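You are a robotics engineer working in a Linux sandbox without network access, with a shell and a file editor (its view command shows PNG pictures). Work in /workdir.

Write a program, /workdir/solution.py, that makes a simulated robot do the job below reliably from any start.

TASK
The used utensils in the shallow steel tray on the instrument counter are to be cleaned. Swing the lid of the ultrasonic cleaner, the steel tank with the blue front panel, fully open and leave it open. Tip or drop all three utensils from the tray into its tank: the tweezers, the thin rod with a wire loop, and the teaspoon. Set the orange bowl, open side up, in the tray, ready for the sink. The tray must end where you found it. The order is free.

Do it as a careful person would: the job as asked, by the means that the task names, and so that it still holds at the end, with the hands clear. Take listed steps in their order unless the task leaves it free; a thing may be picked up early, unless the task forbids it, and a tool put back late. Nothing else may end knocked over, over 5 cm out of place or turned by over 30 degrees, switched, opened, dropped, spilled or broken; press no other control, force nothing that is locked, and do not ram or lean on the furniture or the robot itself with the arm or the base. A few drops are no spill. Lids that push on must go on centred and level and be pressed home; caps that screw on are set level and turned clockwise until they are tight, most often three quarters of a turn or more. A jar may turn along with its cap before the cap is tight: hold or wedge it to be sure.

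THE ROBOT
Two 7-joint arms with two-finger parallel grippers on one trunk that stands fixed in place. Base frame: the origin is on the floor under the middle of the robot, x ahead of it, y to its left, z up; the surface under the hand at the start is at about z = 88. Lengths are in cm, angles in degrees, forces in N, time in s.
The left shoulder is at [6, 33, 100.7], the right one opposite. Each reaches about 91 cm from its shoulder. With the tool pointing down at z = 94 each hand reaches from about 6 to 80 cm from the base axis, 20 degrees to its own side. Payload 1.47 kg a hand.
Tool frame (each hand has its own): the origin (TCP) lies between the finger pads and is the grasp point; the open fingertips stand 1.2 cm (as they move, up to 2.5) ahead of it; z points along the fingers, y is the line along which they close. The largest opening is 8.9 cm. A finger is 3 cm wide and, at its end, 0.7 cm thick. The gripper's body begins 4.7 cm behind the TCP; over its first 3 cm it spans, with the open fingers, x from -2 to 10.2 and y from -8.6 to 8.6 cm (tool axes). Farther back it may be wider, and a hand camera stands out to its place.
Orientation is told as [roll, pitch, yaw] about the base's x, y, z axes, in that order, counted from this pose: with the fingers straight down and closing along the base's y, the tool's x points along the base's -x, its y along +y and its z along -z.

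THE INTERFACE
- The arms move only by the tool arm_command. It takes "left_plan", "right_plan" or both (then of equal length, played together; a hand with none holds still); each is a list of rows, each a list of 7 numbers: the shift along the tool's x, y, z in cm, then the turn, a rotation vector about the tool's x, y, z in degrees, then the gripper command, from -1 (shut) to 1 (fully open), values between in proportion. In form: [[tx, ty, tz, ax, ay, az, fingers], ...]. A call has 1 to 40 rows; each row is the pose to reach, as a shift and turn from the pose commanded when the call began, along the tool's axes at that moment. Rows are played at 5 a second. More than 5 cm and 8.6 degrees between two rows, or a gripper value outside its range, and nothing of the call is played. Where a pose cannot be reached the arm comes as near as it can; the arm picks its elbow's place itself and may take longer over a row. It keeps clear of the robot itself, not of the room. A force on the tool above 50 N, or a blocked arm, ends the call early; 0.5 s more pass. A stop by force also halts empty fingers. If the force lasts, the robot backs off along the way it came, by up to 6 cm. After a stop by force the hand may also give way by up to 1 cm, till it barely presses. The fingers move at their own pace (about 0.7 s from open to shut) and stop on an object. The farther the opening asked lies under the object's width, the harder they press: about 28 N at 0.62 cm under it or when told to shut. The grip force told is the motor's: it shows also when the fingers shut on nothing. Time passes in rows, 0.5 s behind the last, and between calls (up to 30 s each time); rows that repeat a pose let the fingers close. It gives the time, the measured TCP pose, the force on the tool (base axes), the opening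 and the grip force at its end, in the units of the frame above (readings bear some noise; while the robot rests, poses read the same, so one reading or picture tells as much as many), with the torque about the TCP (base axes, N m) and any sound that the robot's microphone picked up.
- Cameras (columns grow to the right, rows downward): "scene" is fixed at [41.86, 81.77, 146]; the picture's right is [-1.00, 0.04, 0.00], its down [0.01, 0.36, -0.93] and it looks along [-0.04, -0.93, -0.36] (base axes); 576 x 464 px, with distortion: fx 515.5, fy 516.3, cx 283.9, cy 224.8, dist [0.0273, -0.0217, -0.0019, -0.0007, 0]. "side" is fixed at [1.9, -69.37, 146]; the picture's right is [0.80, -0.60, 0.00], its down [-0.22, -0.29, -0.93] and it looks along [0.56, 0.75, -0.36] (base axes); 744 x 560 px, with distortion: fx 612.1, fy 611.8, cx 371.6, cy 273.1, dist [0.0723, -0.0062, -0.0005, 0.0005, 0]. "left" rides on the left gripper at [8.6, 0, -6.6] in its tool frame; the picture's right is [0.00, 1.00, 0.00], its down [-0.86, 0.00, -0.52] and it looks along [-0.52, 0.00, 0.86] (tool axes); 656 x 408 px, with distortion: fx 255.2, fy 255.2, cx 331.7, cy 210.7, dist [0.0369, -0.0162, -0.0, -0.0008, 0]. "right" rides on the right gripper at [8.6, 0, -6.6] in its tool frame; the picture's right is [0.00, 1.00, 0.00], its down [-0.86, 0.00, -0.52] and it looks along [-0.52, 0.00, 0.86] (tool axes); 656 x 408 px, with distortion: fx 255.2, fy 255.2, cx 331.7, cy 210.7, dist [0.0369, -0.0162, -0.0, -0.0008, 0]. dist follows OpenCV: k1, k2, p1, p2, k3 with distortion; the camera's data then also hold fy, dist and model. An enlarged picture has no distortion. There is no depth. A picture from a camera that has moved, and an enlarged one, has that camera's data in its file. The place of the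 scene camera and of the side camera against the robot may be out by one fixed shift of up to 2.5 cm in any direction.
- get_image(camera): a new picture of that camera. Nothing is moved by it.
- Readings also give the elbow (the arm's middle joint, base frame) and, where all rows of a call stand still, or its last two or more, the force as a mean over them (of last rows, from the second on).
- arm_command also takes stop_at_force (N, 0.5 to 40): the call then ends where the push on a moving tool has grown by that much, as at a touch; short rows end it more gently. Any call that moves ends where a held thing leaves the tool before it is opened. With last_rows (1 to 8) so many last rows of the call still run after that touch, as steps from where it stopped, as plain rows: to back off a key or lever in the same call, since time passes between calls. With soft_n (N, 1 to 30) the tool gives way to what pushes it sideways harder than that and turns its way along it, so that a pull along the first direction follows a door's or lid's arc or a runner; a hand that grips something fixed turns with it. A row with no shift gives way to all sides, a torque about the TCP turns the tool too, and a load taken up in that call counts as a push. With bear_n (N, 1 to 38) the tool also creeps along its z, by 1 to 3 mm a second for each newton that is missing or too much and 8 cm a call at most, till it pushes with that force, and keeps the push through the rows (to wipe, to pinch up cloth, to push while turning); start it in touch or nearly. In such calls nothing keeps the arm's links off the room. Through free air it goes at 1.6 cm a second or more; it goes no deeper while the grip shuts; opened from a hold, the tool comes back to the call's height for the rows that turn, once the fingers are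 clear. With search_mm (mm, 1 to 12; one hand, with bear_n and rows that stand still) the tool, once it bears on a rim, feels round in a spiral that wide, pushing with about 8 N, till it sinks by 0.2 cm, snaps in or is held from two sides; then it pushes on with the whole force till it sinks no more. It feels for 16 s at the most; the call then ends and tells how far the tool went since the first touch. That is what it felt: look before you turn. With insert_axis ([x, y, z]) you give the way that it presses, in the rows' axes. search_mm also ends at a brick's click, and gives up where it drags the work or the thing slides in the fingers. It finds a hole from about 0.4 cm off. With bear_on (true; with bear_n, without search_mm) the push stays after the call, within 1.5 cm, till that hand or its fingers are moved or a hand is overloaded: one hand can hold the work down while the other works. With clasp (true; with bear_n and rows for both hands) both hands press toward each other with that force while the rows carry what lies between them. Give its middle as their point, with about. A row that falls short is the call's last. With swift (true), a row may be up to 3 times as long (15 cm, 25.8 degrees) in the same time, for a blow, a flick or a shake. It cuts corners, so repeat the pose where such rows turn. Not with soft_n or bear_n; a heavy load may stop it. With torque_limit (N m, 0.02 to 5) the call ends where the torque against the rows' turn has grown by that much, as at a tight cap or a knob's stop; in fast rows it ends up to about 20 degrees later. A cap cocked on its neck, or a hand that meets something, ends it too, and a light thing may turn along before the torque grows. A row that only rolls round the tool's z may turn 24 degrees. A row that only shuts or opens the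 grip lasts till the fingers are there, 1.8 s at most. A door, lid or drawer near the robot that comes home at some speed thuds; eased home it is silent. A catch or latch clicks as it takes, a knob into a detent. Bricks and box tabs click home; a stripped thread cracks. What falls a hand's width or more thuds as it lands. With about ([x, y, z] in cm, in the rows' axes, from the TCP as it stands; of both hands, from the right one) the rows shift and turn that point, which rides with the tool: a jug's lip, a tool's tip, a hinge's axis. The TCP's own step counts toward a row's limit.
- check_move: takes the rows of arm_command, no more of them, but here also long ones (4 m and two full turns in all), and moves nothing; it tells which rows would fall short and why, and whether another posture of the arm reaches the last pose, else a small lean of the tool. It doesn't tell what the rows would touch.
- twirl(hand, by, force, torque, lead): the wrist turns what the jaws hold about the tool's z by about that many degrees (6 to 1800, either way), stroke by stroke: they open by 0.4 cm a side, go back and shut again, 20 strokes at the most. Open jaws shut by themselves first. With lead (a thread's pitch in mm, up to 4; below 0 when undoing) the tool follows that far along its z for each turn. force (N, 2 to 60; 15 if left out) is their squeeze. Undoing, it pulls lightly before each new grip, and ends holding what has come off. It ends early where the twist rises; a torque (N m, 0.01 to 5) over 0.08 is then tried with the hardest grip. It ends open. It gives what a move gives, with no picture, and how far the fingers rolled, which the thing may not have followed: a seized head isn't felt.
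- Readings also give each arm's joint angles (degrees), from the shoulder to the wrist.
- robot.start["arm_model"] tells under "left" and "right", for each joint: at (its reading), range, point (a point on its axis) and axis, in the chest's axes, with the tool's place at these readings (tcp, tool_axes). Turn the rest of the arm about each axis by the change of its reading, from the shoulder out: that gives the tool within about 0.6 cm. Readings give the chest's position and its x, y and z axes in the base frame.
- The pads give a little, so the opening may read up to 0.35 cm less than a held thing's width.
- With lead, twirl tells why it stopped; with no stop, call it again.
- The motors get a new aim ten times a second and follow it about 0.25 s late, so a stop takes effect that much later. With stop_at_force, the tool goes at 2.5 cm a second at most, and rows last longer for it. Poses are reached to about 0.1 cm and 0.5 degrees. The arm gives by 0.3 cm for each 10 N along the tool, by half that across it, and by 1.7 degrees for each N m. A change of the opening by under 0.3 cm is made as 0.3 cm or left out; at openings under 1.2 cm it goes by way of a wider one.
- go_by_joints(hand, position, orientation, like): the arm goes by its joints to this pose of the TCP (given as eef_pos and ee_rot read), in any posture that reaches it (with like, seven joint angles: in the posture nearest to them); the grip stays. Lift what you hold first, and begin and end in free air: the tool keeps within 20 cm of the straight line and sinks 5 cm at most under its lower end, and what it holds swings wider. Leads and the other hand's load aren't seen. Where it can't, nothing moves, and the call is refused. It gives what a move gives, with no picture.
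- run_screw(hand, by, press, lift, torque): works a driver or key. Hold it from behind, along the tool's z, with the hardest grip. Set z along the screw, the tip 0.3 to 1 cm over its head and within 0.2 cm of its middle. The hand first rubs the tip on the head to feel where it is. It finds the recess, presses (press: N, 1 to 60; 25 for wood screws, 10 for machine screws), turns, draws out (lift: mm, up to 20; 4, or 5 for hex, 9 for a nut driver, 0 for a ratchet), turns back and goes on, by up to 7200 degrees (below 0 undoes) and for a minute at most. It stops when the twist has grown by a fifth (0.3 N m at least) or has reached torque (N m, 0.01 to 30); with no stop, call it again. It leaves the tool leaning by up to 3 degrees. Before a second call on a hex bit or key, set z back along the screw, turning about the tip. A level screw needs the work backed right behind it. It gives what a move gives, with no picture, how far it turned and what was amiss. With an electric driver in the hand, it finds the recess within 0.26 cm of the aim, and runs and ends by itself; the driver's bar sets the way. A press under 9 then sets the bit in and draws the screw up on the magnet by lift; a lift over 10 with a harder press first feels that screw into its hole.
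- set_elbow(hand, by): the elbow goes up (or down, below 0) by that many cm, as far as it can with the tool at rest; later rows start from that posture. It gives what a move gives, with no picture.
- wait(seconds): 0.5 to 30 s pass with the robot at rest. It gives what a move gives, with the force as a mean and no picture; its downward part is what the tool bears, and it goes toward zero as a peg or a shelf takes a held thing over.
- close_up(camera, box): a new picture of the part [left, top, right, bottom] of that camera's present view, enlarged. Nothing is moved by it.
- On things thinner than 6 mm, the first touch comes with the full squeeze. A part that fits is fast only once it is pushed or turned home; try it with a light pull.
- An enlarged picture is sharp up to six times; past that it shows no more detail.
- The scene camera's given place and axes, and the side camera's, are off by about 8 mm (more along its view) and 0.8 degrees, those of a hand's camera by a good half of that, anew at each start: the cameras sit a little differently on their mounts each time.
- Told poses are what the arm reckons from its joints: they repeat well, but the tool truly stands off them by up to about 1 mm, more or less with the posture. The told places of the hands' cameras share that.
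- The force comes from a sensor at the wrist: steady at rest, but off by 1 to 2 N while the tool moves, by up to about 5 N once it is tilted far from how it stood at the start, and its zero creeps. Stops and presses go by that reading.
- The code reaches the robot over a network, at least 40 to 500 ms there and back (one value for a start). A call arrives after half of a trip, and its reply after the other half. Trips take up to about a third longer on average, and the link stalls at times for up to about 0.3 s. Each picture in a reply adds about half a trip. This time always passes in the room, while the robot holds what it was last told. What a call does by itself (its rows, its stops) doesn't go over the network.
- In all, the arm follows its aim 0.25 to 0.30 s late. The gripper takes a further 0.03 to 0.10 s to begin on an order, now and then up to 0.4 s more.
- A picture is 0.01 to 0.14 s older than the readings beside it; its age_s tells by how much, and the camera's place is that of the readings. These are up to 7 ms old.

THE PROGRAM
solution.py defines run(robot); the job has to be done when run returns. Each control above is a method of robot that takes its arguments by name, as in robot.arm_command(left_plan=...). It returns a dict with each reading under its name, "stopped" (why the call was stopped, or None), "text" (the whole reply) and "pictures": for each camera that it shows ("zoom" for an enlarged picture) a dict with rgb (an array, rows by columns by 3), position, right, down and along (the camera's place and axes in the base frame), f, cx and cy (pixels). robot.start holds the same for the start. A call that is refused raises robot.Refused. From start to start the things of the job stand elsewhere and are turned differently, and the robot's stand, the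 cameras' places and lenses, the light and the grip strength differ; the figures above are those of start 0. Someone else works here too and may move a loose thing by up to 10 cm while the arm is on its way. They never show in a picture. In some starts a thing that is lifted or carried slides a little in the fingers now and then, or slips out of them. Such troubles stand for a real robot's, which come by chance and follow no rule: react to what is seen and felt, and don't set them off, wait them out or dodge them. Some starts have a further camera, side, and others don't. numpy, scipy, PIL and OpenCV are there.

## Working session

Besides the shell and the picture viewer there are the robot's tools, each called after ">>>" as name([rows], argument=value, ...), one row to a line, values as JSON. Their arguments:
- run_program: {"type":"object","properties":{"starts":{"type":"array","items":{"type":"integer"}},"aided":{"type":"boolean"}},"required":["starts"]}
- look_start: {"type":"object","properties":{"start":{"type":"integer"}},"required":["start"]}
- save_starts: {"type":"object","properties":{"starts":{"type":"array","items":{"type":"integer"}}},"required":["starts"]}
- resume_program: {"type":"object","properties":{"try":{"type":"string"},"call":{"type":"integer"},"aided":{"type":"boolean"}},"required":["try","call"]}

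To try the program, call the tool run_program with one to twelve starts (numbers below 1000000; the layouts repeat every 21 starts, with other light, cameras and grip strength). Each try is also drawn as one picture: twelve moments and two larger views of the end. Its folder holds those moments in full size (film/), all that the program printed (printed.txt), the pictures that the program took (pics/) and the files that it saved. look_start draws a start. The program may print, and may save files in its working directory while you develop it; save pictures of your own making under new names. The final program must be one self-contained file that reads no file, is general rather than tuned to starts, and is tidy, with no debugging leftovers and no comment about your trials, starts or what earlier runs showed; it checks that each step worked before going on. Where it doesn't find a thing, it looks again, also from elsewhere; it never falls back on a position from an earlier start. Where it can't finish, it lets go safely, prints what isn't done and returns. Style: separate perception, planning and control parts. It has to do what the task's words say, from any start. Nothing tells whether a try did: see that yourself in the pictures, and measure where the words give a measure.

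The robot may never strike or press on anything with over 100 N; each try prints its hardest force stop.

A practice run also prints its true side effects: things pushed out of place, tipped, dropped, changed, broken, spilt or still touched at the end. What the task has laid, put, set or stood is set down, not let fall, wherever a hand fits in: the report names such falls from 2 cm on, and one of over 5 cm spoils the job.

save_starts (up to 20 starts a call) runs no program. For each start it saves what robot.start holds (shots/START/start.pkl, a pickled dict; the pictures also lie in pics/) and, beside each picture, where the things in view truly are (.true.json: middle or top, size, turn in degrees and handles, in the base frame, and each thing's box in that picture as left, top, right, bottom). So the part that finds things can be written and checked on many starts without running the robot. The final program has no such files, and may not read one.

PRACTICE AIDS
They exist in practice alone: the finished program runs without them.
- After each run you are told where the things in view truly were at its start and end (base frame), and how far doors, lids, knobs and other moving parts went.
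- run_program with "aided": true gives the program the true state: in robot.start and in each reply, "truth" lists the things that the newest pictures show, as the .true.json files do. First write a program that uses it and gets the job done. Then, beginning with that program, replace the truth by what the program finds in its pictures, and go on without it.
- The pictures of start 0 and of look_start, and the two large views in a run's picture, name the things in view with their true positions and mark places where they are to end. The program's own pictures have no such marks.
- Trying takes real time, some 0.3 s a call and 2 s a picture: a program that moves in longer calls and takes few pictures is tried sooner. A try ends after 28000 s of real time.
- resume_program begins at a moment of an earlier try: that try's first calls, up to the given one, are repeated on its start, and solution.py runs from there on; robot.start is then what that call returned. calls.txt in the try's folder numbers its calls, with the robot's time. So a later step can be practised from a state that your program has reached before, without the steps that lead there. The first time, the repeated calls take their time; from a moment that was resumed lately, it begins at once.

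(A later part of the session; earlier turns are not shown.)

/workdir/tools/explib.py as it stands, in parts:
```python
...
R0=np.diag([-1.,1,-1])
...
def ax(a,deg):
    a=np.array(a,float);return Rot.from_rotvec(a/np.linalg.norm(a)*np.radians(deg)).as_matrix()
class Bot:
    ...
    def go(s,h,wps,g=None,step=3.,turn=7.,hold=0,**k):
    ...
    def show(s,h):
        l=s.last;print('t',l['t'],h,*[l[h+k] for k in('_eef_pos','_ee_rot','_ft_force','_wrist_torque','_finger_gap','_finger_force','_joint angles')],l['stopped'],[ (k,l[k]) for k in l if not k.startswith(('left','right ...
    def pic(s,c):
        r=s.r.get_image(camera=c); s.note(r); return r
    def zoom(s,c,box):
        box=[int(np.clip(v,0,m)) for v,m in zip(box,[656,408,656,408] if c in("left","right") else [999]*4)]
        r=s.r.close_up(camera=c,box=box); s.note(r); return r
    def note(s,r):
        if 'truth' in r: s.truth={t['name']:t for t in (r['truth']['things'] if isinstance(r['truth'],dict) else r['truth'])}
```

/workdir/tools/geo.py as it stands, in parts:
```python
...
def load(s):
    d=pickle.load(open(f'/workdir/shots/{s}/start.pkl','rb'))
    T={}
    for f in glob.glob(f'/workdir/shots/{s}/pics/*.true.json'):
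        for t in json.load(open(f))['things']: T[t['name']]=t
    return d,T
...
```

```bash
cd /workdir && cat src/40_planning.py
```

```text
# ======================================================================================
# Planning
# ======================================================================================

def azimuth(hand, point):
    return bearing(point - SHOULDER[hand])


def wrist_roll(hand, pose):
    """The last joint's angle, roughly: 0 with the camera facing away from the shoulder."""
    return wrap(split_axes(pose.R)[0] - azimuth(hand, pose.backed(WRIST_BACK).p) - 180)


def reach_margin(hand, pose):
    """By how much the arm could stretch farther; negative where it can't take the pose."""
    if abs(wrist_roll(hand, pose)) > 158:
        return -1.0
    flange = pose.backed(WRIST_BACK).p - SHOULDER[hand]
    along = flange @ pose.R[:, 2]
    aside = norm(flange - along * pose.R[:, 2])
    return ARM_SPAN - float(np.hypot(along, aside - WRIST_ASIDE))


def interpolate(hand, start, goal, step, step_angle):
    """Poses from start (left out) to goal; the wrist rolls the way that its range allows."""
    yaws, tilts = [], []
    for pose in (start, goal):
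        yaws.append(azimuth(hand, pose.backed(WRIST_BACK).p) + 180 + wrist_roll(hand, pose))
        tilts.append(split_axes(pose.R)[1])
    angle = np.hypot(yaws[1] - yaws[0], norm(tilts[1] - tilts[0]))
    count = int(np.ceil(max(norm(goal.p - start.p) / step, angle / step_angle, 1e-6)))
    return [Pose(start.p + s * (goal.p - start.p),
                 turn(tilts[0] + s * (tilts[1] - tilts[0]), 1.0)
                 @ tool_axes(yaws[0] + s * (yaws[1] - yaws[0])))
            for s in np.arange(1, count + 1) / count]


def densify(hand, start, waypoints, step=3.0, step_angle=15.0):
    poses = []
    for goal in waypoints:
        poses += interpolate(hand, start, goal, step, step_angle)
        start = goal
    return poses


def clearance(poses, points, solids):
    """Least distance from the solids of tool-frame points as they are taken through the poses."""
    cloud = np.vstack([pose.out(points) for pose in poses])
    return min(solid.distance(cloud) for solid in solids)


CABINET = Solid([(CABINET_X, 200, -200, 200, HEADROOM_Z, 300)])
COUNTER = Solid([(0, 200, -200, 200, 0, COUNTER_Z)])


def rest_pose(hand):
    side = np.sign(SHOULDER[hand][1])
    return Pose([30, 40 * side, 126], tool_axes(90 * side))


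def plan_route(hand, start, goal, points, solids):
    """Waypoints to the goal that keep the given tool-frame points clear of the solids."""
    top = max(start.p[2], goal.p[2])
    routes = [[goal], [Pose(start.p, goal.R), goal], [Pose(goal.p, start.R), goal]]
    for z in (top, max(top, 116.0), max(top, 126.0)):
        up, over = start.at_height(z), goal.at_height(z)
        routes += [[up, over, goal], [up, Pose(up.p, goal.R), over, goal]]
        for x in (36.0, 30.0):
            out, back = (pose.shifted([min(0.0, x - pose.p[0]), 0, 0]) for pose in (up, over))
            routes.append([up, out, back, over, goal])
    wanted = min(2.5, clearance([start, goal], points, solids) - 0.1)
    best, best_room = None, -np.inf
    for route in routes:
        poses = densify(hand, start, route)
        room = clearance(poses, points, solids)
        room += min(0.0, min(reach_margin(hand, pose) for pose in poses) - 1.0)
        if room >= wanted:
            return route
        if room > best_room:
            best, best_room = route, room
    return best if best_room > min(0.3, wanted - 0.5) else None


# ---- The lid: one hand lifts it by the knob, the other pushes it on from below -------

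HANDOVER_ANGLE = 40.0
KNOB_GAP = 5.5
KNOB_IN_TOOL = np.array([-0.4, 0.0, 1.3])
PUSH_RADIUS = 13.0


class KnobHold:
    def __init__(self, cleaner, hand, swerve, tilt):
        self.cleaner, self.hand, self.swerve, self.tilt = cleaner, hand, swerve, tilt
        shut = cleaner.lid_frame(0)
        knob = shut.out(Cleaner.KNOB)
        heading = azimuth(hand, knob) + swerve
        R = tool_axes(heading + 180, tilt, heading)
        self.on_lid = shut.inverse() * Pose(knob - R @ KNOB_IN_TOOL, R)

    def pose(self, angle):
        return self.cleaner.lid_frame(angle) * self.on_lid


class LidPush:
    def __init__(self, cleaner, hand, swerve, tilt, aside):
        self.cleaner, self.hand, self.swerve, self.aside = cleaner, hand, swerve, aside
        heading = azimuth(hand, cleaner.lid_frame(60).out([-PUSH_RADIUS, aside, 0])) + swerve
        self.R = tool_axes(heading + 180, tilt, heading)

    def pose(self, angle, short=0.0):
        """The shut fingertips against the lid's underside, or that much short of it."""
        lid = self.cleaner.lid_frame(angle)
        pose = Pose(lid.out([-PUSH_RADIUS, self.aside, 0]), self.R).backed(fingertip(0))
        local = lid.into(pose.out(finger_points(0)))
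        under = (local[:, 0] > Cleaner.LID[0]) & (np.abs(local[:, 1]) < Cleaner.LID[3])
        return pose.shifted((Cleaner.LID[4] - short - local[under, 2].max()) * lid.R[:, 2])

    def entry(self):
        inside = self.pose(HANDOVER_ANGLE, short=1.5)
        return [inside.backed(distance) for distance in (10.0, 5.0, 0.0)]


def plan_lid(cleaner):
    """Pairs of a knob hold and a push by the other hand, the most promising first."""
    fixed = [cleaner.body(), CABINET]
    holds, pushes = [], []
    for hand, swerve, tilt in product(HANDS, (0, -15, 15), (45, 55, 65)):
        hold = KnobHold(cleaner, hand, swerve, tilt)
        poses = [hold.pose(0), hold.pose(HANDOVER_ANGLE), hold.pose(HANDOVER_ANGLE).backed(4)]
        reach = min(reach_margin(hand, pose) for pose in poses)
        room = min(clearance(poses, palm_points(KNOB_GAP), fixed),
                   clearance(poses[:1], palm_points(KNOB_GAP), [cleaner.lid(0)]))
        if reach > 1.5 and room > 1.0:
            holds.append((0.3 * min(reach, 8) + min(room, 3) - 0.05 * abs(swerve) - 0.03 * tilt, hold))
    angles = np.arange(HANDOVER_ANGLE, Cleaner.OPEN_ANGLE + 1, 15)
    for hand, swerve, tilt, aside in product(HANDS, (0, -15, 15, -30, 30), (65, 75), (-9, -6, 6, 9)):
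        push = LidPush(cleaner, hand, swerve, tilt, aside)
        poses = [push.pose(angle) for angle in angles]
        reach = min(reach_margin(hand, pose) for pose in poses)
        room = min(clearance(poses + push.entry(), hand_points(0), fixed),
                   2 * clearance(push.entry(), hand_points(0), [cleaner.lid(HANDOVER_ANGLE)]),
                   *(clearance([pose], palm_points(0), [cleaner.lid(angle)])
                     for pose, angle in zip(poses, angles)))
        facing = push.R[:, 2] @ cleaner.lid_frame(HANDOVER_ANGLE).R[:, 2]
        if reach > 1.5 and room > 1.0:
            pushes.append((0.3 * min(reach, 8) + min(room, 3) - 0.05 * abs(swerve)
                           + 6 * min(facing, 0.15), push))
    pairs = []
    for (hold_score, hold), (push_score, push) in product(holds, pushes):
        if hold.hand != push.hand:
            pairs.append((hold_score + push_score, hold, push))
    pairs.sort(key=lambda pair: -pair[0])
    ranked = []
    for score, hold, push in pairs[:150]:
        holder = hand_solid(hold.pose(HANDOVER_ANGLE), KNOB_GAP)
        room = clearance(push.entry(), hand_points(0), [holder])
        if room > 1.5:
            ranked.append((score + min(room, 5), hold, push))
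    return [(hold, push) for _, hold, push in sorted(ranked, key=lambda pair: -pair[0])]


# ---- The utensils --------------------------------------------------------------------

class Pinch:
    """A pose with the fingertips on the floor to both sides of a utensil."""

    def __init__(self, hand, utensil, pose, gap, score):
        self.hand, self.utensil, self.pose, self.gap, self.score = hand, utensil, pose, gap, score


def plan_pinch(hand, utensil, neighbours, low, tall):
    """The pinch with most room. Fingers may graze low solids; tall ones need a wider berth."""
    near = np.vstack([solid.edge_points(0.4) for solid in neighbours + low])
    near = near[np.linalg.norm(near - utensil.pose.p, axis=1) < 16]
    best = None
    for along, flip, lean, play, offset in product(Utensil.HOLDS[utensil.kind], (0, 180),
                                                   (0, -8, 8, -16, 16), (0.6, 1.0, 1.6), (0, -0.15, 0.15)):
        gap = round(max(1.25, utensil.width_at(along) + play), 2)
        yaw = utensil.pose.yaw + flip
        R = tool_axes(yaw, lean, utensil.pose.yaw + 90)
        pose = Pose(utensil.pose.out([along, offset, 0]), R).backed(fingertip(gap))
        pose = pose.raised(utensil.pose.p[2] - pose.out(finger_points(gap))[:, 2].min())
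        inside = (gap - utensil.width_at(along)) / 2 - abs(offset)
        score = (-0.04 * abs(along) - 0.012 * abs(lean) - 0.1 * play
                 - 0.002 * max(0.0, abs(wrist_roll(hand, pose)) - 60))
        if reach_margin(hand, pose) < 1.5 or (best and score + min(inside, 0.5) < best.score):
            continue
        beside = min(inside, hand_solid(pose, gap).distance(near) if len(near) else 1.0)
        berth = clearance([pose, pose.backed(6)], palm_points(gap), tall)
        score += min(beside, 0.5) + 2 * min(beside, 0.1) - 0.2 + 0.5 * min(berth - 1.5, 0)
        if berth > 0.4 and (best is None or score > best.score):
            best = Pinch(hand, utensil, pose, gap, score)
    return best


def plan_drop(hand, cleaner, held_points):
    """A pose that holds the utensil low in the tank, lengthwise and clear of the walls."""
    solids = [cleaner.body(), cleaner.lid(), CABINET]
    middle = held_points.mean(axis=0)
    best, best_score = None, -np.inf
    for flip, tilt, forward, depth in product((90, -90), (0, 12, 24), (0, -1, -2), (3.5, 2.0)):
        target = cleaner.pose.out([forward, 0, Cleaner.HEIGHT - depth])
        R = tool_axes(cleaner.pose.yaw + flip, tilt, azimuth(hand, target))
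        pose = Pose(target - R @ middle, R)
        poses = [pose, pose.raised(4), pose.raised(8)]
        reach = min(reach_margin(hand, p) for p in poses)
        room = min(clearance(poses, hand_points(3.0), solids), clearance(poses, held_points, solids) - 2)
        score = (min(room, 2.5) + 0.3 * min(reach, 6) + 0.3 * depth - 0.02 * tilt
                 - 0.01 * abs(wrist_roll(hand, pose)))
        if reach > 1.0 and room > 0.5 and score > best_score:
            best, best_score = pose, score
    return best


def utensil_hand(cleaner):
    """The hand that reaches into the tank without passing over the open lid."""
    def ease(hand):
        way = cleaner.pose.p - SHOULDER[hand]
        return direction(bearing(way)) @ cleaner.pose.R[:, 0] - norm(way) / 40
    return max(HANDS, key=ease)
```

```bash
cd /workdir && cat src/50_control.py src/exp_job.py src/dev_tail.py; cat tools/geo.py tools/mont.py tools/planlid.py
```

```text
# ======================================================================================
# Control
# ======================================================================================

class Trouble(Exception):
    """A step did not work out; the job looks again and tries anew."""


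class Dropped(Trouble):
    """A held thing has left the fingers."""


class Arms:
    """Moves the hands through poses given in the base frame, and keeps the newest readings."""

    MAX_ROWS = 40

    def __init__(self, robot):
        self.robot = robot
        self.readings = dict(robot.start)
        self.asked_gap = {hand: self.gap(hand) for hand in HANDS}

    def pose(self, hand):
        R = Rotation.from_euler("xyz", self.readings[hand + "_ee_rot"], degrees=True).as_matrix()
        return Pose(self.readings[hand + "_eef_pos"], R @ TOOL_DOWN)

    def gap(self, hand):
        return self.readings[hand + "_finger_gap"]

    def force(self, hand):
        return np.array(self.readings[hand + "_ft_force"])

    def _rows(self, hand, poses):
        start = self.pose(hand).inverse()
        fingers = float(np.clip(2 * self.asked_gap[hand] / MAX_GAP - 1, -1, 1))
        steps = [start * pose for pose in poses]
        return [[*step.p.tolist(), *Rotation.from_matrix(step.R).as_rotvec(degrees=True).tolist(), fingers]
                for step in steps]

    def _play(self, paths, **options):
        """Plays one pose a row for each hand in paths; returns why it was stopped, or None."""
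        count = max(map(len, paths.values()))
        paths = {hand: poses + poses[-1:] * (count - len(poses)) for hand, poses in paths.items()}
        for first in range(0, count, self.MAX_ROWS):
            plans = {hand + "_plan": self._rows(hand, poses[first:first + self.MAX_ROWS])
                     for hand, poses in paths.items()}
            self.readings = self.robot.arm_command(**plans, **options)
            if self.readings["stopped"]:
                return self.readings["stopped"]
        return None

    def reachable(self, hand, waypoints):
        poses = densify(hand, self.pose(hand), waypoints, 6.0, 25.0)
        reply = self.robot.check_move(**{hand + "_plan": self._rows(hand, poses[-self.MAX_ROWS:])})
        return "fall short" not in reply["text"]

    def move_together(self, routes, step=3.5, step_angle=8.0):
        stopped = self._play({hand: densify(hand, self.pose(hand), route, step, step_angle)
                              for hand, route in routes.items()})
        if stopped:
            raise Trouble(f"a move was stopped: {stopped}")
        for hand, route in routes.items():
            pose = self.pose(hand)
            if norm(pose.p - route[-1].p) > 1.0 or pose.angle_to(route[-1]) > 4.0:
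                raise Trouble(f"the {hand} hand fell short of a pose")

    def move(self, hand, route, gap=None, **pace):
        if gap is not None:
            self.asked_gap[hand] = gap
        self.move_together({hand: route}, **pace)

    def feel(self, hand, route, force, step):
        """Follows the route gently; tells whether a touch ended it."""
        poses = densify(hand, self.pose(hand), route, step, 6.0)
        return self._play({hand: poses}, stop_at_force=force) is not None

    def grip(self, hand, gap):
        """Sets the opening with the hand at rest; returns the opening reached."""
        self.asked_gap[hand] = gap
        self._play({hand: [self.pose(hand)] * 2})
        return self.gap(hand)

class TruthEyes:
    def __init__(s,robot,arms): s.robot=robot;s.T={};s.note(robot.start)
    def note(s,r):
        for t in r['truth']: s.T[t['name']]=t
    def look(s,c='scene'):
        s.note(s.robot.get_image(camera=c))
    def cleaner(s):
        L=s.T['ultrasonic cleaner lid'];c=s.T['ultrasonic cleaner']
        b=np.array(L['pivot'])-c['centre'];
        return Cleaner(Pose.upright(*c['centre'][:2],88,c['yaw']+90),L['now'])
    def tray(s):
        c=s.T['used instrument tray'];return Tray(Pose.upright(*c['centre'][:2],88,c['yaw']))
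    def bowl(s):
        c=s.T['orange mask bowl'];return Bowl(Pose.upright(*c['centre'][:2],c['foot_top_z'][0],0))
    def utensils(s):
        out=[]
        for k,n in(('tweezers','used tweezers'),('rod','used extractor'),('teaspoon','teaspoon')):
            c=s.T[n]
            if c['centre'][2]<95: out.append(Utensil(k,Pose.upright(*c['centre'][:2],c['foot_top_z'][0],c['yaw'])))
        return out

def travel(arms,hand,goal,solids,gap=None,extra=None,**pace):
    g=max(arms.gap(hand),gap or 0)
    pts=hand_points(round(g,1))
    if extra is not None: pts=np.vstack([pts,extra])
    o=other(hand)
    route=plan_route(hand,arms.pose(hand),goal,pts,solids+[CABINET,COUNTER,hand_solid(arms.pose(o),arms.gap(o))])
    if route is None: raise Trouble('no route')
    arms.move(hand,route,gap,**pace)

def run(robot):
    arms=Arms(robot);eyes=TruthEyes(robot,arms)
    arms.move_together({h:[Pose(arms.pose(h).p*[0,0,1]+rest_pose(h).p*[1,1,0],arms.pose(h).R),rest_pose(h)] for h in HANDS})
    cl=eyes.cleaner()
    hold,push=plan_lid(cl)[0]
    log('plan',hold.hand,hold.swerve,hold.tilt,push.hand,push.swerve,push.aside)
    H,P=hold.hand,push.hand
    travel(arms,H,hold.pose(0).backed(7),[cl.body(),cl.lid()],KNOB_GAP)
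    arms.feel(H,[hold.pose(0)],6,0.5)
    log('knob gap',arms.grip(H,0))
    arms.move(H,[hold.pose(a) for a in np.arange(4,HANDOVER_ANGLE+1,4)])
    e=push.entry()
    travel(arms,P,e[0],[cl.body(),cl.lid(HANDOVER_ANGLE)],0)
    log('entry',arms.feel(P,e[1:]+[push.pose(HANDOVER_ANGLE,0.2)],4,0.5))
    eyes.look()
    arms.grip(H,KNOB_GAP)
    arms.move(H,[arms.pose(H).backed(5)])
    travel(arms,H,rest_pose(H),[cl.body(),cl.lid(HANDOVER_ANGLE)])
    log('push',arms.feel(P,[push.pose(a) for a in np.arange(45,96,5)],6,0.5))
    eyes.look();log('lid',eyes.cleaner().lid_angle)
    log('push end',arms.feel(P,[push.pose(a) for a in (98,101,104)],2.5,0.1), cl.lid_frame(100).into(arms.pose(P).p)-cl.lid_frame(100).into(push.pose(100).p))
    arms.move(P,[arms.pose(P).backed(8)])
    eyes.look();cl=eyes.cleaner();log('lid',cl.lid_angle)
    U=utensil_hand(cl)
    if U!=P: travel(arms,P,rest_pose(P),[cl.body(),cl.lid()])
    for n in range(7):
        tray=eyes.tray()
        tall=[cl.body(),cl.lid()]
        side=np.sign(SHOULDER[U][1])
        travel(arms,U,Pose(tray.pose.p+[-2,4*side,19],tool_axes(90*side)),tall,3)
        eyes.look(U);eyes.look()
        us=eyes.utensils();tray=eyes.tray()
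        if not us: break
        low=[tray.walls(),eyes.bowl().solid()]
        ps=[plan_pinch(U,u,[v.solid() for v in us if v is not u],low,tall) for u in us]
        log('pinches',[(p.utensil.kind,round(p.score,2)) for p in ps if p])
        p=max((p for p in ps if p),key=lambda p:p.score)
        log('pinch',p.utensil.kind,p.gap,p.utensil.pose.into(p.pose.out([0,0,2.45])),split_axes(p.pose.R))
        travel(arms,U,p.pose.backed(4),tall,p.gap)
        t=arms.feel(U,[p.pose.backed(0.4)],4,0.5) or arms.feel(U,[p.pose.raised(-0.5)],3,0.1)
        log('touch',t,arms.pose(U).p-p.pose.p)
        arms.move(U,[arms.pose(U).raised(0.1)])
        log('gap',arms.grip(U,0))
        held=arms.pose(U).into(p.utensil.solid().edge_points(2))
        try:
            arms.move(U,[arms.pose(U).backed(4)],step=1)
            drop=plan_drop(U,cl,held)
            travel(arms,U,drop.raised(8),tall,extra=held,step=2.5)
            log('down',arms.feel(U,[drop],4,0.5),arms.gap(U))
            eyes.look(U)
            arms.grip(U,3)
            arms.move(U,[drop.raised(8)])
        except Trouble as e:
            log('TROUBLE',e)
            eyes.look(U);eyes.look()
            print('trouble',e,p.utensil.kind,arms.pose(U).p)


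_logf=open('log.txt','w')
def log(*a):
    print(*[np.round(x,2) if isinstance(x,np.ndarray) else x for x in a],file=_logf,flush=True)
class _Spy:
    def __init__(s,r): s._r=r;s.start=r.start;s.Refused=r.Refused;s.n=0;s.T={}; s._t(r.start)
    def _t(s,l):
        for t in l.get('truth',[]):
            if not any(k in t['name'] for k in('used','teaspoon','bowl','jug','lid')) and t['name']!='ultrasonic cleaner': continue
            v=(t['centre'],t.get('yaw'),t.get('tilt'),t.get('now'))
            o=s.T.get(t['name'])
            if o is None or np.abs(np.subtract(o[0],v[0])).max()>0.15 or o[1:]!=v[1:]:
                s.T[t['name']]=v;log('      truth',t['name'],*v)
    def __getattr__(s,k):
        f=getattr(s._r,k)
        def g(**kw):
            l=f(**kw);s.n+=1
            if k in('arm_command','go_by_joints','set_elbow','wait'):
                for h in HANDS:
                    if h+'_plan' in kw or kw.get('hand')==h or k=='wait':
                        log(f'  #{s.n}',l['t'],h[0],len(kw.get(h+'_plan',[])),l[h+'_eef_pos'],l[h+'_ee_rot'],'F',l[h+'_ft_force'],'g',l[h+'_finger_gap'],'q',[round(q) for q in l[h+'_joint angles']],l['stopped'] or '',*[(a,l[a]) for a in l if not a.startswith(('left_','right_','chest','left j','right j')) and a not in('t','text','pictures','truth','stopped','arm_model')])
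            elif k=='check_move': log(f'  #{s.n} check',l['text'][:200])
            else: log(f'  #{s.n}',k,kw)
            s._t(l)
            return l
        return g
_run=run
def run(robot):
    _run(_Spy(robot))
import pickle,json,glob,numpy as np,cv2
def load(s):
    d=pickle.load(open(f'/workdir/shots/{s}/start.pkl','rb'))
    T={}
    for f in glob.glob(f'/workdir/shots/{s}/pics/*.true.json'):
        for t in json.load(open(f))['things']: T[t['name']]=t
    return d,T
def ray(p,u,v):
    K=np.array([[p['f'],0,p['cx']],[0,p.get('fy',p['f']),p['cy']],[0,0,1]])
    x,y=cv2.undistortPoints(np.array([[[u,v]]],float),K,np.array(p.get('dist',np.zeros(5)),float))[0,0]
    d=x*np.array(p['right'])+y*np.array(p['down'])+np.array(p['along'])
    return np.array(p['position']),d/np.linalg.norm(d)
def tri(rays):
    A=np.zeros((3,3));b=np.zeros(3)
    for o,d in rays:
        M=np.eye(3)-np.outer(d,d);A+=M;b+=M@o
    x=np.linalg.solve(A,b)
    return x,[round(float(np.linalg.norm(np.cross(x-o,d))),2) for o,d in rays]
import sys,cv2,numpy as np
def mont(files,out,cols=3,w=656,labels=None):
    ims=[]
    for i,f in enumerate(files):
        im=cv2.imread(f) if isinstance(f,str) else f
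        h=int(im.shape[0]*w/im.shape[1]); im=cv2.resize(im,(w,h),interpolation=cv2.INTER_AREA if w<im.shape[1] else cv2.INTER_CUBIC)
        cv2.putText(im,labels[i] if labels else (f[-30:] if isinstance(f,str) else str(i)),(4,16),0,0.5,(0,255,255),1)
        ims.append(im)
    H=max(i.shape[0] for i in ims)
    ims=[np.pad(i,((0,H-i.shape[0]),(0,0),(0,0))) for i in ims]
    while len(ims)%cols: ims.append(np.zeros_like(ims[0]))
    cv2.imwrite(out,np.vstack([np.hstack(ims[i:i+cols]) for i in range(0,len(ims),cols)]))
if __name__=='__main__':
    mont(sys.argv[4:],sys.argv[1],int(sys.argv[2]),int(sys.argv[3]))
import sys,time,os;sys.path.insert(0,'/workdir/tools');sys.path.insert(0,'/workdir')
os.chdir('/tmp')
from geo import load
from solution import *
for s in range(21):
    d,T=load(s);d['truth']=list(T.values())
    class R: start=d
    e=TruthEyes(R,None);cl=e.cleaner();t=time.time();L=plan_lid(cl);t=time.time()-t
    h,p=L[0]
    cl.lid_angle=100;U=utensil_hand(cl)
    us=e.utensils();tray=e.tray();low=[tray.walls(),e.bowl().solid()];tall=[cl.body(),cl.lid()]
    t2=time.time();ps=[plan_pinch(U,u,[v.solid() for v in us if v is not u],low,tall) for u in us];t2=time.time()-t2
    held=ps[2].pose.into(ps[2].utensil.solid().edge_points(2));dr=plan_drop(U,cl,held)
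    print(s,round(cl.pose.yaw),len(L),h.hand,h.swerve,h.tilt,'|',p.hand,p.swerve,round(norm(split_axes(p.R)[1])),p.aside,round(t,1),U,[(round(q.score,2),q.gap) for q in ps],round(t2,1),cl.pose.into(dr.p).round(1),np.round(norm(split_axes(dr.R)[1])),round(wrist_roll(U,dr)))
```

```bash
cd /workdir && ls shots/0/pics runs | head -40; python tools/mont.py v/a.png 2 744 start0/pics/000_scene.png start0/pics/000_side.png start0/pics/000_left.png start0/pics/000_right.png
```

```text
runs:
003_start0
004_start0
004_start1
004_start2
005_start0
006_start0
007_start0
008_start0
008_start18
008_start5

shots/0/pics:
000_left.json
000_left.png
000_left.true.json
000_right.json
000_right.png
000_right.true.json
000_scene.json
000_scene.png
000_scene.true.json
000_side.json
000_side.png
000_side.true.json
```

View /workdir/v/a.png

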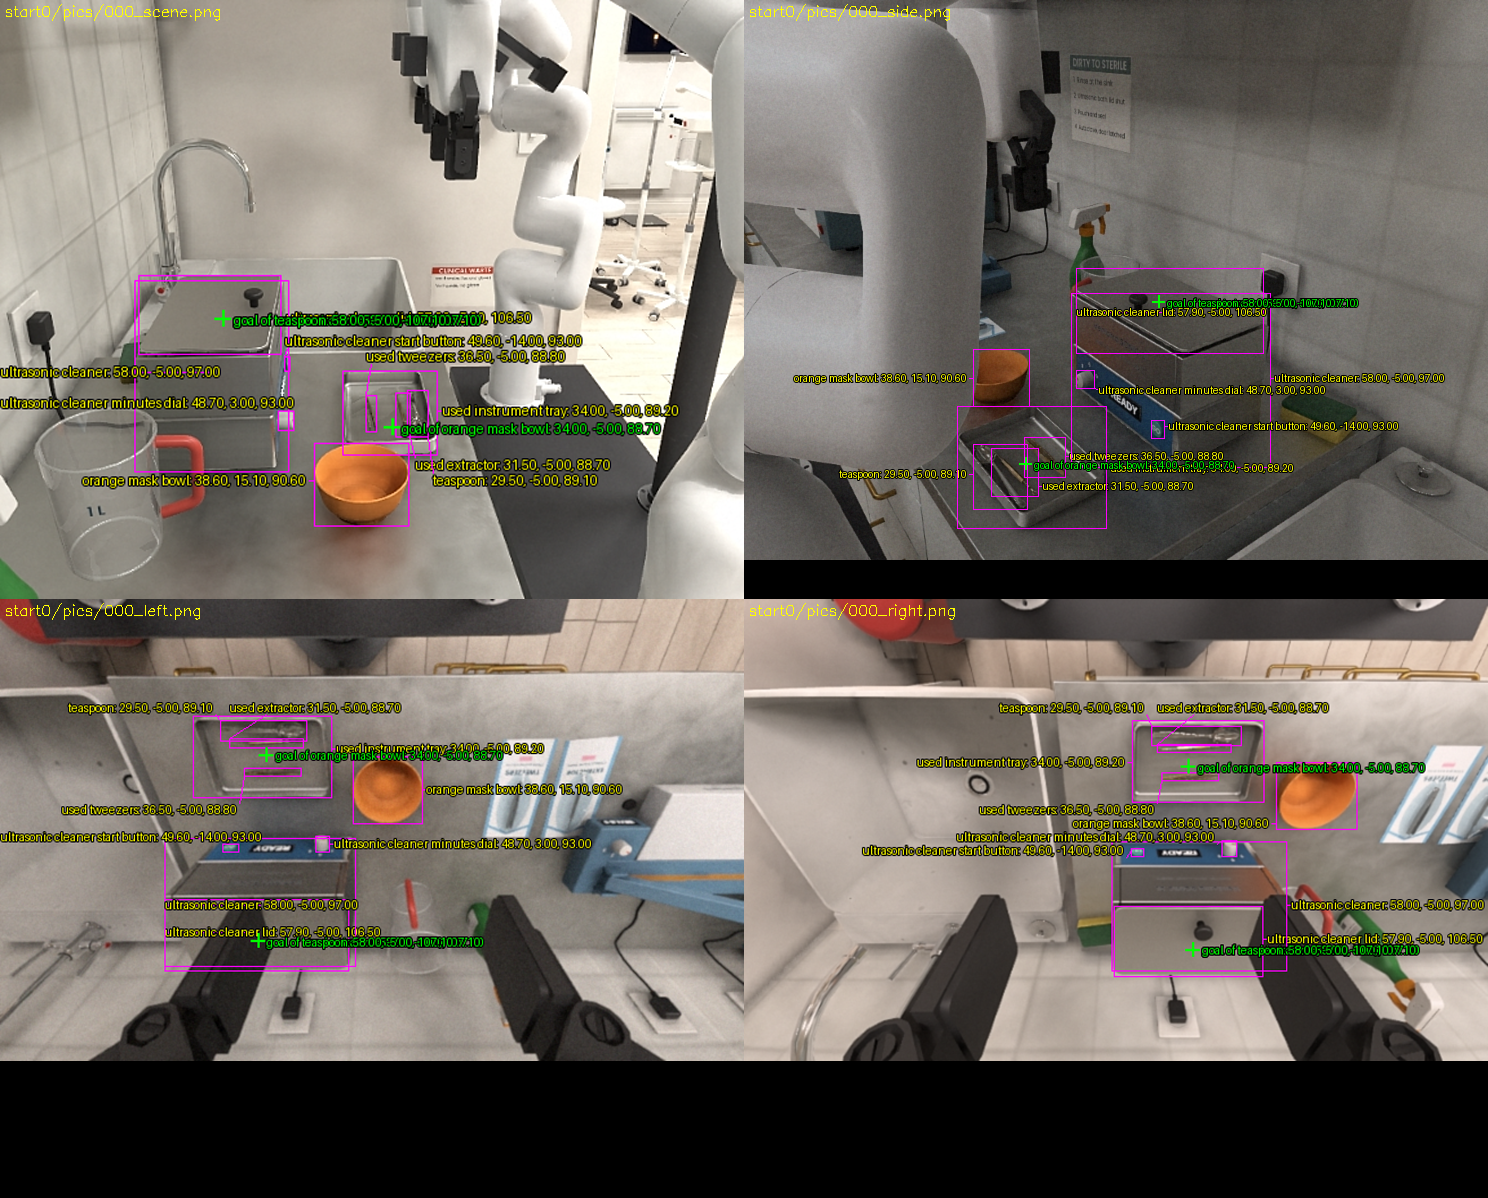

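```bash
cd /workdir && ls runs/*/pics | head -120 | tr '\n' ' '; cat tools/explib.py; python - <<'E'
import json
for t in json.load(open('shots/0/pics/000_left.true.json'))['things']:
    if any(k in t['name'] for k in ('used','teaspoon','bowl')): print(t)
E
```

```text
runs/003_start0/pics: 000_left.json 000_left.png 000_right.json 000_right.png 000_scene.json 000_scene.png 000_side.json 000_side.png 003_right.json 003_right.png 004_zoom.json 004_zoom.png 007_right.json 007_right.png 008_scene.json 008_scene.png 011_right.json 011_right.png 012_zoom.json 012_zoom.png 013_scene.json 013_scene.png 014_zoom.json 014_zoom.png 016_zoom.json 016_zoom.png 017_zoom.json 017_zoom.png  runs/004_start0/pics: 000_left.json 000_left.png 000_right.json 000_right.png 000_scene.json 000_scene.png 000_side.json 000_side.png 005_zoom.json 005_zoom.png 008_zoom.json 008_zoom.png 013_zoom.json 013_zoom.png 015_scene.json 015_scene.png 017_scene.json 017_scene.png  runs/004_start1/pics: 000_left.json 000_left.png 000_right.json 000_right.png 000_scene.json 000_scene.png 000_side.json 000_side.png 005_zoom.json 005_zoom.png 008_zoom.json 008_zoom.png 013_zoom.json 013_zoom.png 015_scene.json 015_scene.png 017_scene.json 017_scene.png  runs/004_start2/pics: 000_left.json 000_left.png 000_right.json 000_right.png 000_scene.json 000_scene.png 000_side.json 000_side.png 005_zoom.json 005_zoom.png 008_zoom.json 008_zoom.png 013_zoom.json 013_zoom.png 015_scene.json 015_scene.png 017_scene.json 017_scene.png  runs/005_start0/pics: 000_left.json 000_left.png 000_right.json 000_right.png 000_scene.json 000_scene.png 000_side.json 000_side.png 006_right.json 006_right.png  runs/006_start0/pics: 000_left.json 000_left.png 000_right.json 000_right.png 000_scene.json 000_scene.png 000_side.json 000_side.png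 006_right.json 006_right.png 007_zoom.json 007_zoom.png 008_zoom.json 008_zoom.png 012_right.json 012_right.png 013_zoom.json import numpy as np, pickle, os, time
from scipy.spatial.transform import Rotation as Rot
R0=np.diag([-1.,1,-1])
def rot(rpy): return Rot.from_euler('xyz',rpy,degrees=True).as_matrix()@R0
def frame(z,x):
    z=np.array(z,float);z/=np.linalg.norm(z);x=np.array(x,float);x-=z*(x@z);x/=np.linalg.norm(x)
    return np.column_stack([x,np.cross(z,x),z])
def ax(a,deg):
    a=np.array(a,float);return Rot.from_rotvec(a/np.linalg.norm(a)*np.radians(deg)).as_matrix()
class Bot:
    def __init__(s,robot):
        s.r=robot;s.last=robot.start;s.g={h:min(1,robot.start[h+'_finger_gap']/4.44-1) for h in('left','right')};s.n=0
    def pose(s,h): return np.array(s.last[h+'_eef_pos']),rot(s.last[h+'_ee_rot'])
    def rows(s,h,wps,step=3.,turn=7.):
        p0,Q0=s.pose(h);p,Q=p0,Q0;out=[]
        for P,R in wps:
            P=np.array(P,float);rv=Rot.from_matrix(Q.T@R).as_rotvec()
            n=max(1,int(np.ceil(max(np.linalg.norm(P-p)/step,np.degrees(np.linalg.norm(rv))/turn))))
            for i in range(1,n+1):
                pp=p+(P-p)*i/n;RR=Q@Rot.from_rotvec(rv*i/n).as_matrix()
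                out.append((pp,RR))
            p,Q=P,R
        return out
    def go(s,h,wps,g=None,step=3.,turn=7.,hold=0,**k):
        if g is not None: s.g[h]=g/4.44-1 if g<8.8 else 1
        L=s.rows(h,wps,step,turn);L+=[L[-1]]*hold
        for i in range(0,len(L),40):
            p0,Q0=s.pose(h)
            rows=[[*map(float,Q0.T@(p-p0)),*map(float,Rot.from_matrix(Q0.T@R).as_rotvec(degrees=True)),float(s.g[h])] for p,R in L[i:i+40]]
            s.last=s.r.arm_command(**{h+'_plan':rows},**k)
            s.show(h)
            if s.last['stopped']:break
        return s.last
    def grip(s,h,g,n=4): return s.go(h,[s.pose(h)],g=g,hold=n)
    def show(s,h):
        l=s.last;print('t',l['t'],h,*[l[h+k] for k in('_eef_pos','_ee_rot','_ft_force','_wrist_torque','_finger_gap','_finger_force','_joint angles')],l['stopped'],[ (k,l[k]) for k in l if not k.startswith(('left','right','chest')) and k not in('t','text','pictures','truth','stopped','arm_model')],list(l.get('pictures',{})))
    def pic(s,c):
        r=s.r.get_image(camera=c); s.note(r); return r
    def zoom(s,c,box):
        box=[int(np.clip(v,0,m)) for v,m in zip(box,[656,408,656,408] if c in("left","right") else [999]*4)]
        r=s.r.close_up(camera=c,box=box); s.note(r); return r
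    def note(s,r):
        if 'truth' in r: s.truth={t['name']:t for t in (r['truth']['things'] if isinstance(r['truth'],dict) else r['truth'])}
{'name': 'used tweezers', 'centre': [36.5, -5.0, 88.8], 'size': [9.6, 1.0, 0.8], 'yaw': 93.0, 'tilt': 0, 'foot_top_z': [88.4, 89.2], 'box': [215, 149, 265, 156]}
{'name': 'used extractor', 'centre': [31.5, -5.0, 88.7], 'size': [12.0, 0.6, 0.6], 'yaw': 93.0, 'tilt': 0, 'foot_top_z': [88.4, 89.0], 'box': [202, 123, 267, 131]}
{'name': 'teaspoon', 'centre': [29.5, -5.0, 89.1], 'size': [14.0, 2.9, 1.4], 'yaw': 90.0, 'tilt': 0, 'foot_top_z': [88.4, 89.8], 'handles': [[29.5, -6.9, 89.1]], 'box': [194, 107, 270, 125]}
{'name': 'orange mask bowl', 'centre': [38.6, 15.1, 90.6], 'size': [11.6, 11.3, 5.3], 'yaw': -147.0, 'tilt': 0, 'foot_top_z': [88.0, 93.3], 'box': [311, 139, 372, 198]}
{'name': 'used instrument tray', 'centre': [34.0, -5.0, 89.2], 'size': [20.0, 13.0, 2.5], 'yaw': 90.0, 'tilt': 0, 'foot_top_z': [88.0, 90.5], 'box': [170, 103, 292, 175]}
```

```bash
cd /workdir && cat > solution.py <<'E'
import sys;sys.path.insert(0,'/workdir/tools')
from explib import *
def proj(p,X):
    d=np.array(X)-p['position'];z=d@p['along'];return p['cx']+p['f']*(d@p['right'])/z,p['cy']+p['f']*(d@p['down'])/z
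def rpy(R): return Rot.from_matrix(R@R0).as_euler('xyz',degrees=True).tolist()
def tool(yaw,tilt=0,head=0): return ax([np.cos(np.radians(head-90)),np.sin(np.radians(head-90)),0],tilt)@ax([0,0,1],yaw)@R0
def run(robot):
    b=Bot(robot);b.note(robot.start);b.show('right')
    for h,s in(('left',1),('right',-1)):
        az=-s*28
        try:
            b.last=robot.go_by_joints(hand=h,position=[36,s*16,126],orientation=rpy(tool(180+az*0.5,45,az*0.5)),like=[az*(-s)*1.0,-35,0,95,0,85,0]);b.show(h)
        except robot.Refused as e: print('refused',e)
    print(b.last['text'][:600])
    b.pic('left');b.pic('right');b.pic('scene')
    t=np.array(b.truth['teaspoon']['centre'])
    b.go('left',[([30,40,126],tool(90))])
    for off,R in(([3,0,9],tool(180)),([0,-3,9],tool(-90,0)),([3,-1,8],tool(180,15,180))):
        b.go('right',[(t+off+[0,0,14],R),(t+off,R)])
        p=b.pic('right')['pictures']['right'];u,v=proj(p,t)
        b.zoom('right',[u-130,v-85,u+130,v+85])
        b.go('right',[(t+off+[0,0,12],R)])
E
```

```text
(no output)
```

>>> run_program(starts=[12], aided=true)

```text
start 12: the program ran to its end; ended at 32 s after 18 calls; force stops 0; side effects: none; picture: runs/009_start12/film.png
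truly, at the start (base frame, cm): ultrasonic cleaner lid middle [57.9, 0.0, 106.5], turned to -0.0 degrees (shut 0.0, open 100.0); used tweezers middle [36.5, 0.0, 88.8], turned 93.0 degrees; ultrasonic cleaner middle [58.0, 0.0, 97.0], turned -90.0 degrees; used extractor middle [31.5, 0.0, 88.7], turned 93.0 degrees; teaspoon middle [29.5, 0.0, 89.1], turned 90.0 degrees; orange mask bowl middle [35.1, 29.1, 90.6], turned 150.0 degrees; used instrument tray middle [34.0, 0.0, 89.2], turned 90.0 degrees; ultrasonic cleaner minutes dial middle [48.7, 8.0, 93.0], turned to 0.0 degrees (shut 0.0, open 120.0)
truly, at the end (base frame, cm): ultrasonic cleaner lid middle [57.9, 0.0, 106.5], turned to -0.0 degrees (shut 0.0, open 100.0); used tweezers middle [36.5, 0.0, 88.8], turned 93.0 degrees; ultrasonic cleaner middle [58.0, 0.0, 97.0], turned -90.0 degrees; used extractor middle [31.5, 0.0, 88.7], turned 93.0 degrees; teaspoon middle [29.5, 0.0, 89.1], turned 90.0 degrees; orange mask bowl middle [35.1, 29.1, 90.6], turned 150.0 degrees; used instrument tray middle [34.0, 0.0, 89.2], turned 90.0 degrees; ultrasonic cleaner minutes dial middle [48.7, 8.0, 93.0], turned to 0.0 degrees (shut 0.0, open 120.0); ultrasonic cleaner start button middle [49.6, -9.0, 93.0], slid to -0.0 (shut 0.0, open 0.2); tweezers pouch middle [41.0, 44.0, 88.5], turned -90.0 degrees; extractor pouch middle [41.0, 55.0, 88.5], turned -86.0 degrees; pouch sealer seconds dial middle [49.5, 62.3, 93.8], turned to 0.0 degrees (shut 0.0, open 120.0)
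truly, parts that move: ultrasonic cleaner lid turns from 0 (shut) to 100 (open) degrees: -0 at the start, -0 to -0 on the way, -0 at the end; ultrasonic cleaner minutes dial turns from 0 (shut) to 120 (open) degrees: 0 at the start, 0 to 0 on the way, 0 at the end; ultrasonic cleaner start button slides from 0 (shut) to 2 (open) mm: -0 at the start, -0 to -0 on the way, -0 at the end; pouch sealer seconds dial turns from 0 (shut) to 120 (open) degrees: 0 at the start, 0 to 0 on the way, 0 at the end
t 0.0 right [32.69, -33.09, 131.08] [0.0, -0.1, 0.0] [0.0, 0.0, 0.0] [0.0, 0.0, 0.0] 8.89 0.0 [-69.3, -29.0, 33.2, 73.9, 20.1, 129.1, 153.5] None [] ['scene', 'right', 'left', 'side']
t 4.2 left [36.02, 16.04, 126.05] [0.0, 45.2, 166.1] [0.0, 0.0, 0.8] [0.01, 0.07, 0.0] 8.89 0.1 [42.1, -50.4, -0.7, 127.2, -22.2, 63.2, 30.4] None [] []
t 7.6 right [36.0, -16.03, 126.03] [-0.1, 44.8, -166.1] [1.4, 1.1, -0.3] [-0.11, 0.11, -0.02] 8.89 0.1 [42.5, -50.2, -0.9, 126.9, -22.2, 63.7, 30.4] None [] []
t: 7.6
left_eef_pos: [35.98, 16.02, 125.97]
left_ee_rot: [-0.1, 45.2, 166.0]
left_ft_force: [-0.2, -0.4, 0.8]
left_wrist_torque: [0.06, 0.07, 0.04]
left_finger_gap: 8.89
left_finger_force: 0.0
left_joint angles: [42.1, -50.5, -0.7, 127.4, -22.2, 63.2, 30.4]
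left_elbow: [-8.3, 45.98, 123.39]
right_eef_pos: [36.0, -16.03, 126.03]
right_ee_rot: [-0.1, 44.8, -166.1]
right_ft_force: [1.4, 1.1, -0.3]
right_wrist_torque: [-0.11, 0.11, -0.02]
right_finger_gap: 8.89
right_finger_force: 0.1
right_joint angles: [42.5, -50.2, -0.9, 126.9, -22.2, 63.7, 30.4]
right_elbow: [-8.12, -45.99, 123.51]
chest posit
t 12.3 left [30.04, 39.92, 126.05] [0.3, 0.3, 89.8] [0.0, -0.5, 0.7] [0.07, -0.01, -0.01] 8.89 0.1 [71.3, -47.8, -30.7, 90.0, -28.9, 129.7, -60.1] None [] []
t 15.7 right [32.6, 0.0, 98.1] [0.0, 0.2, -179.8] [-0.2, 0.1, 0.0] [-0.02, -0.03, 0.01] 8.89 0.1 [41.6, -9.4, 9.0, 124.7, 1.5, 64.5, 49.7] None [] []
t 18.5 right [32.47, -0.06, 110.04] [0.0, 0.2, -179.8] [-0.2, 0.2, -0.2] [-0.03, -0.04, 0.0] 8.89 0.0 [40.7, -10.8, 9.4, 106.4, 1.6, 84.1, 49.6] None [] []
t 22.9 right [29.43, -2.93, 98.06] [0.0, -0.2, -90.2] [0.0, -0.3, -0.3] [0.04, 0.0, 0.01] 8.89 0.0 [51.9, -17.3, 0.2, 132.4, -0.1, 65.1, -37.7] None [] []
t 25.5 right [29.5, -3.02, 110.16] [0.1, -0.1, -90.2] [0.1, -0.2, -0.3] [0.04, 0.02, 0.01] 8.89 0.1 [54.0, -18.5, -1.7, 113.6, -0.7, 84.9, -37.3] None [] []
t 29.9 right [32.48, -0.94, 97.14] [-0.3, -15.4, -179.7] [-0.2, -0.1, 0.2] [0.03, -0.05, -0.01] 8.89 0.1 [42.8, -1.9, 1.7, 117.3, 11.2, 75.8, 40.3] None [] []
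t 32.4 right [32.48, -1.0, 109.07] [0.1, -14.8, -179.9] [0.1, -0.1, 0.4] [0.02, -0.01, -0.02] 8.89 0.0 [41.8, -3.5, 2.3, 99.5, 10.4, 94.7, 43.9] None [] []
```

```bash
cd /workdir && ls runs/009_start12/pics; cd runs/009_start12/pics; python /workdir/tools/mont.py /workdir/v/a.png 2 760 003_left.png 004_right.png $(ls *zoom.png) 005_scene.png
```

```text
000_left.json
000_left.png
000_right.json
000_right.png
000_scene.json
000_scene.png
000_side.json
000_side.png
004_left.json
004_left.png
005_right.json
005_right.png
006_scene.json
006_scene.png
010_right.json
010_right.png
011_zoom.json
011_zoom.png
015_right.json
015_right.png
016_zoom.json
016_zoom.png
020_right.json
020_right.png
021_zoom.json
021_zoom.png[ WARN:0@0.009] global loadsave.cpp:275 findDecoder imread_('003_left.png'): can't open/read file: check file path/integrity
Traceback (most recent call last):
  File "/workdir/tools/mont.py", line 14, in <module>
    mont(sys.argv[4:],sys.argv[1],int(sys.argv[2]),int(sys.argv[3]))
    ~~~~^^^^^^^^^^^^^^^^^^^^^^^^^^^^^^^^^^^^^^^^^^^^^^^^^^^^^^^^^^^^
  File "/workdir/tools/mont.py", line 6, in mont
    h=int(im.shape[0]*w/im.shape[1]); im=cv2.resize(im,(w,h),interpolation=cv2.INTER_AREA if w<im.shape[1] else cv2.INTER_CUBIC)
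          ^^^^^^^^
AttributeError: 'NoneType' object has no attribute 'shape'
```

View /workdir/v/a.png

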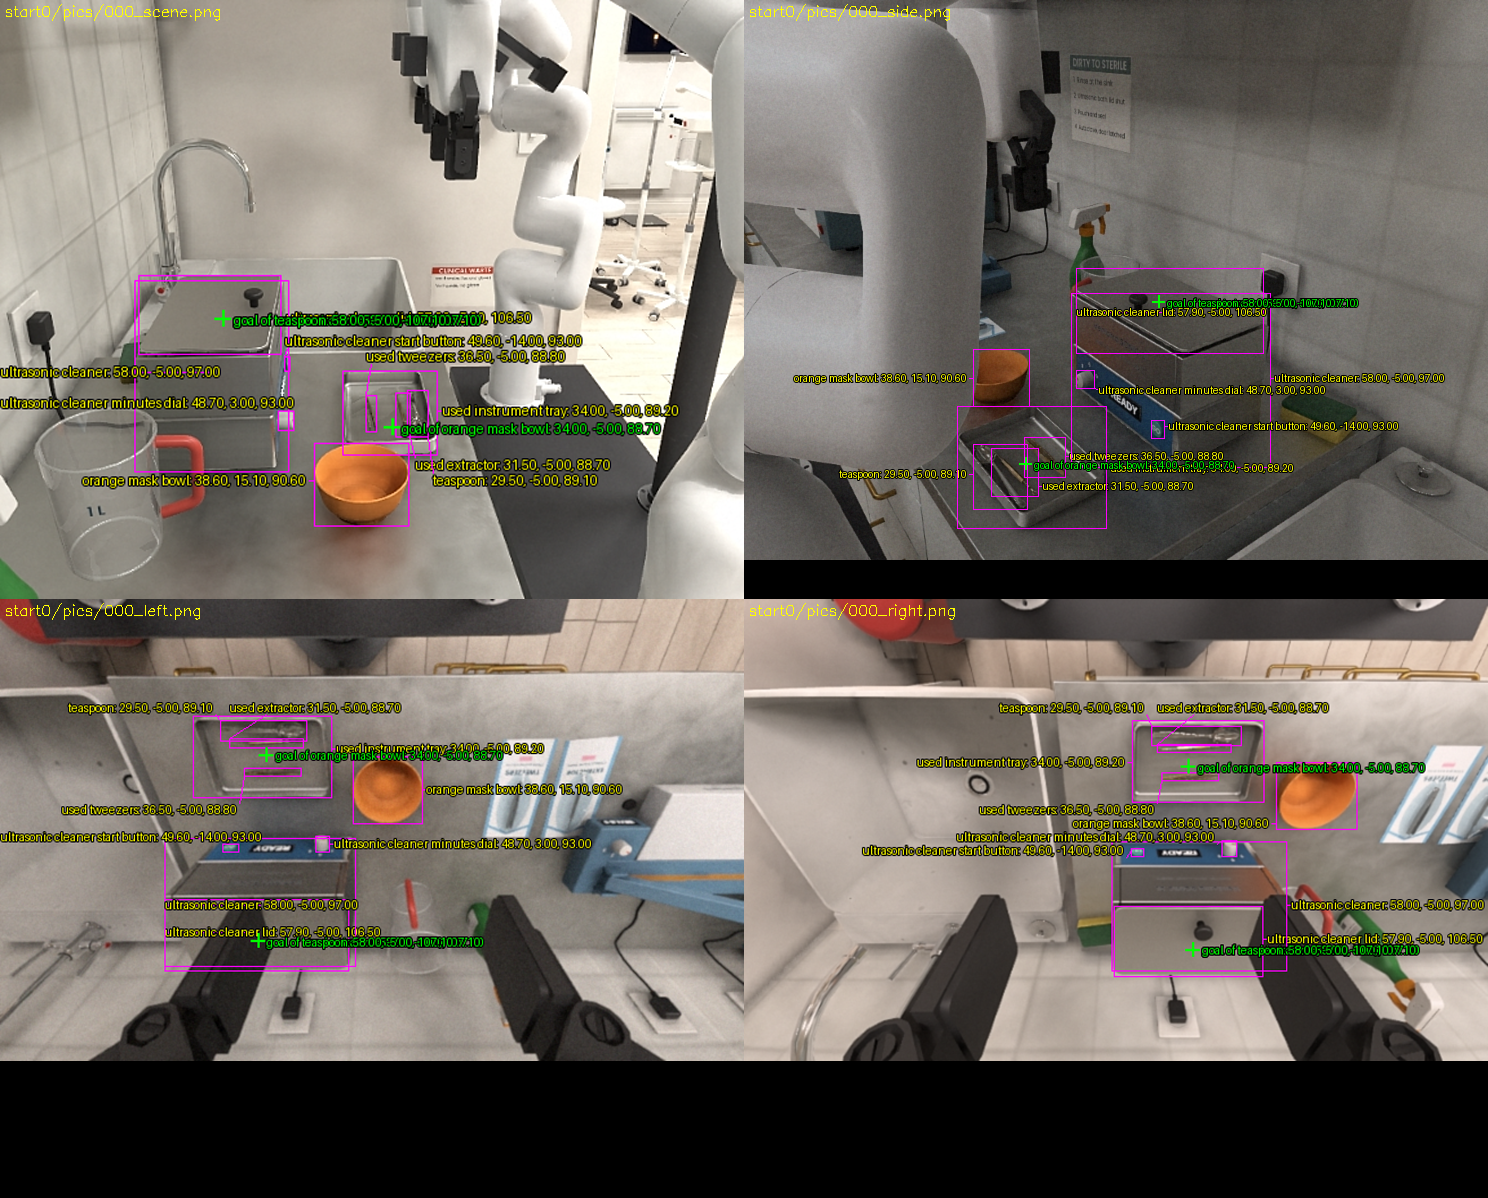

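```bash
cd /workdir/runs/009_start12/pics; python /workdir/tools/mont.py /workdir/v/b.png 2 700 004_left.png 005_right.png $(ls *zoom.png) 020_right.png
```

```text
(no output)
```

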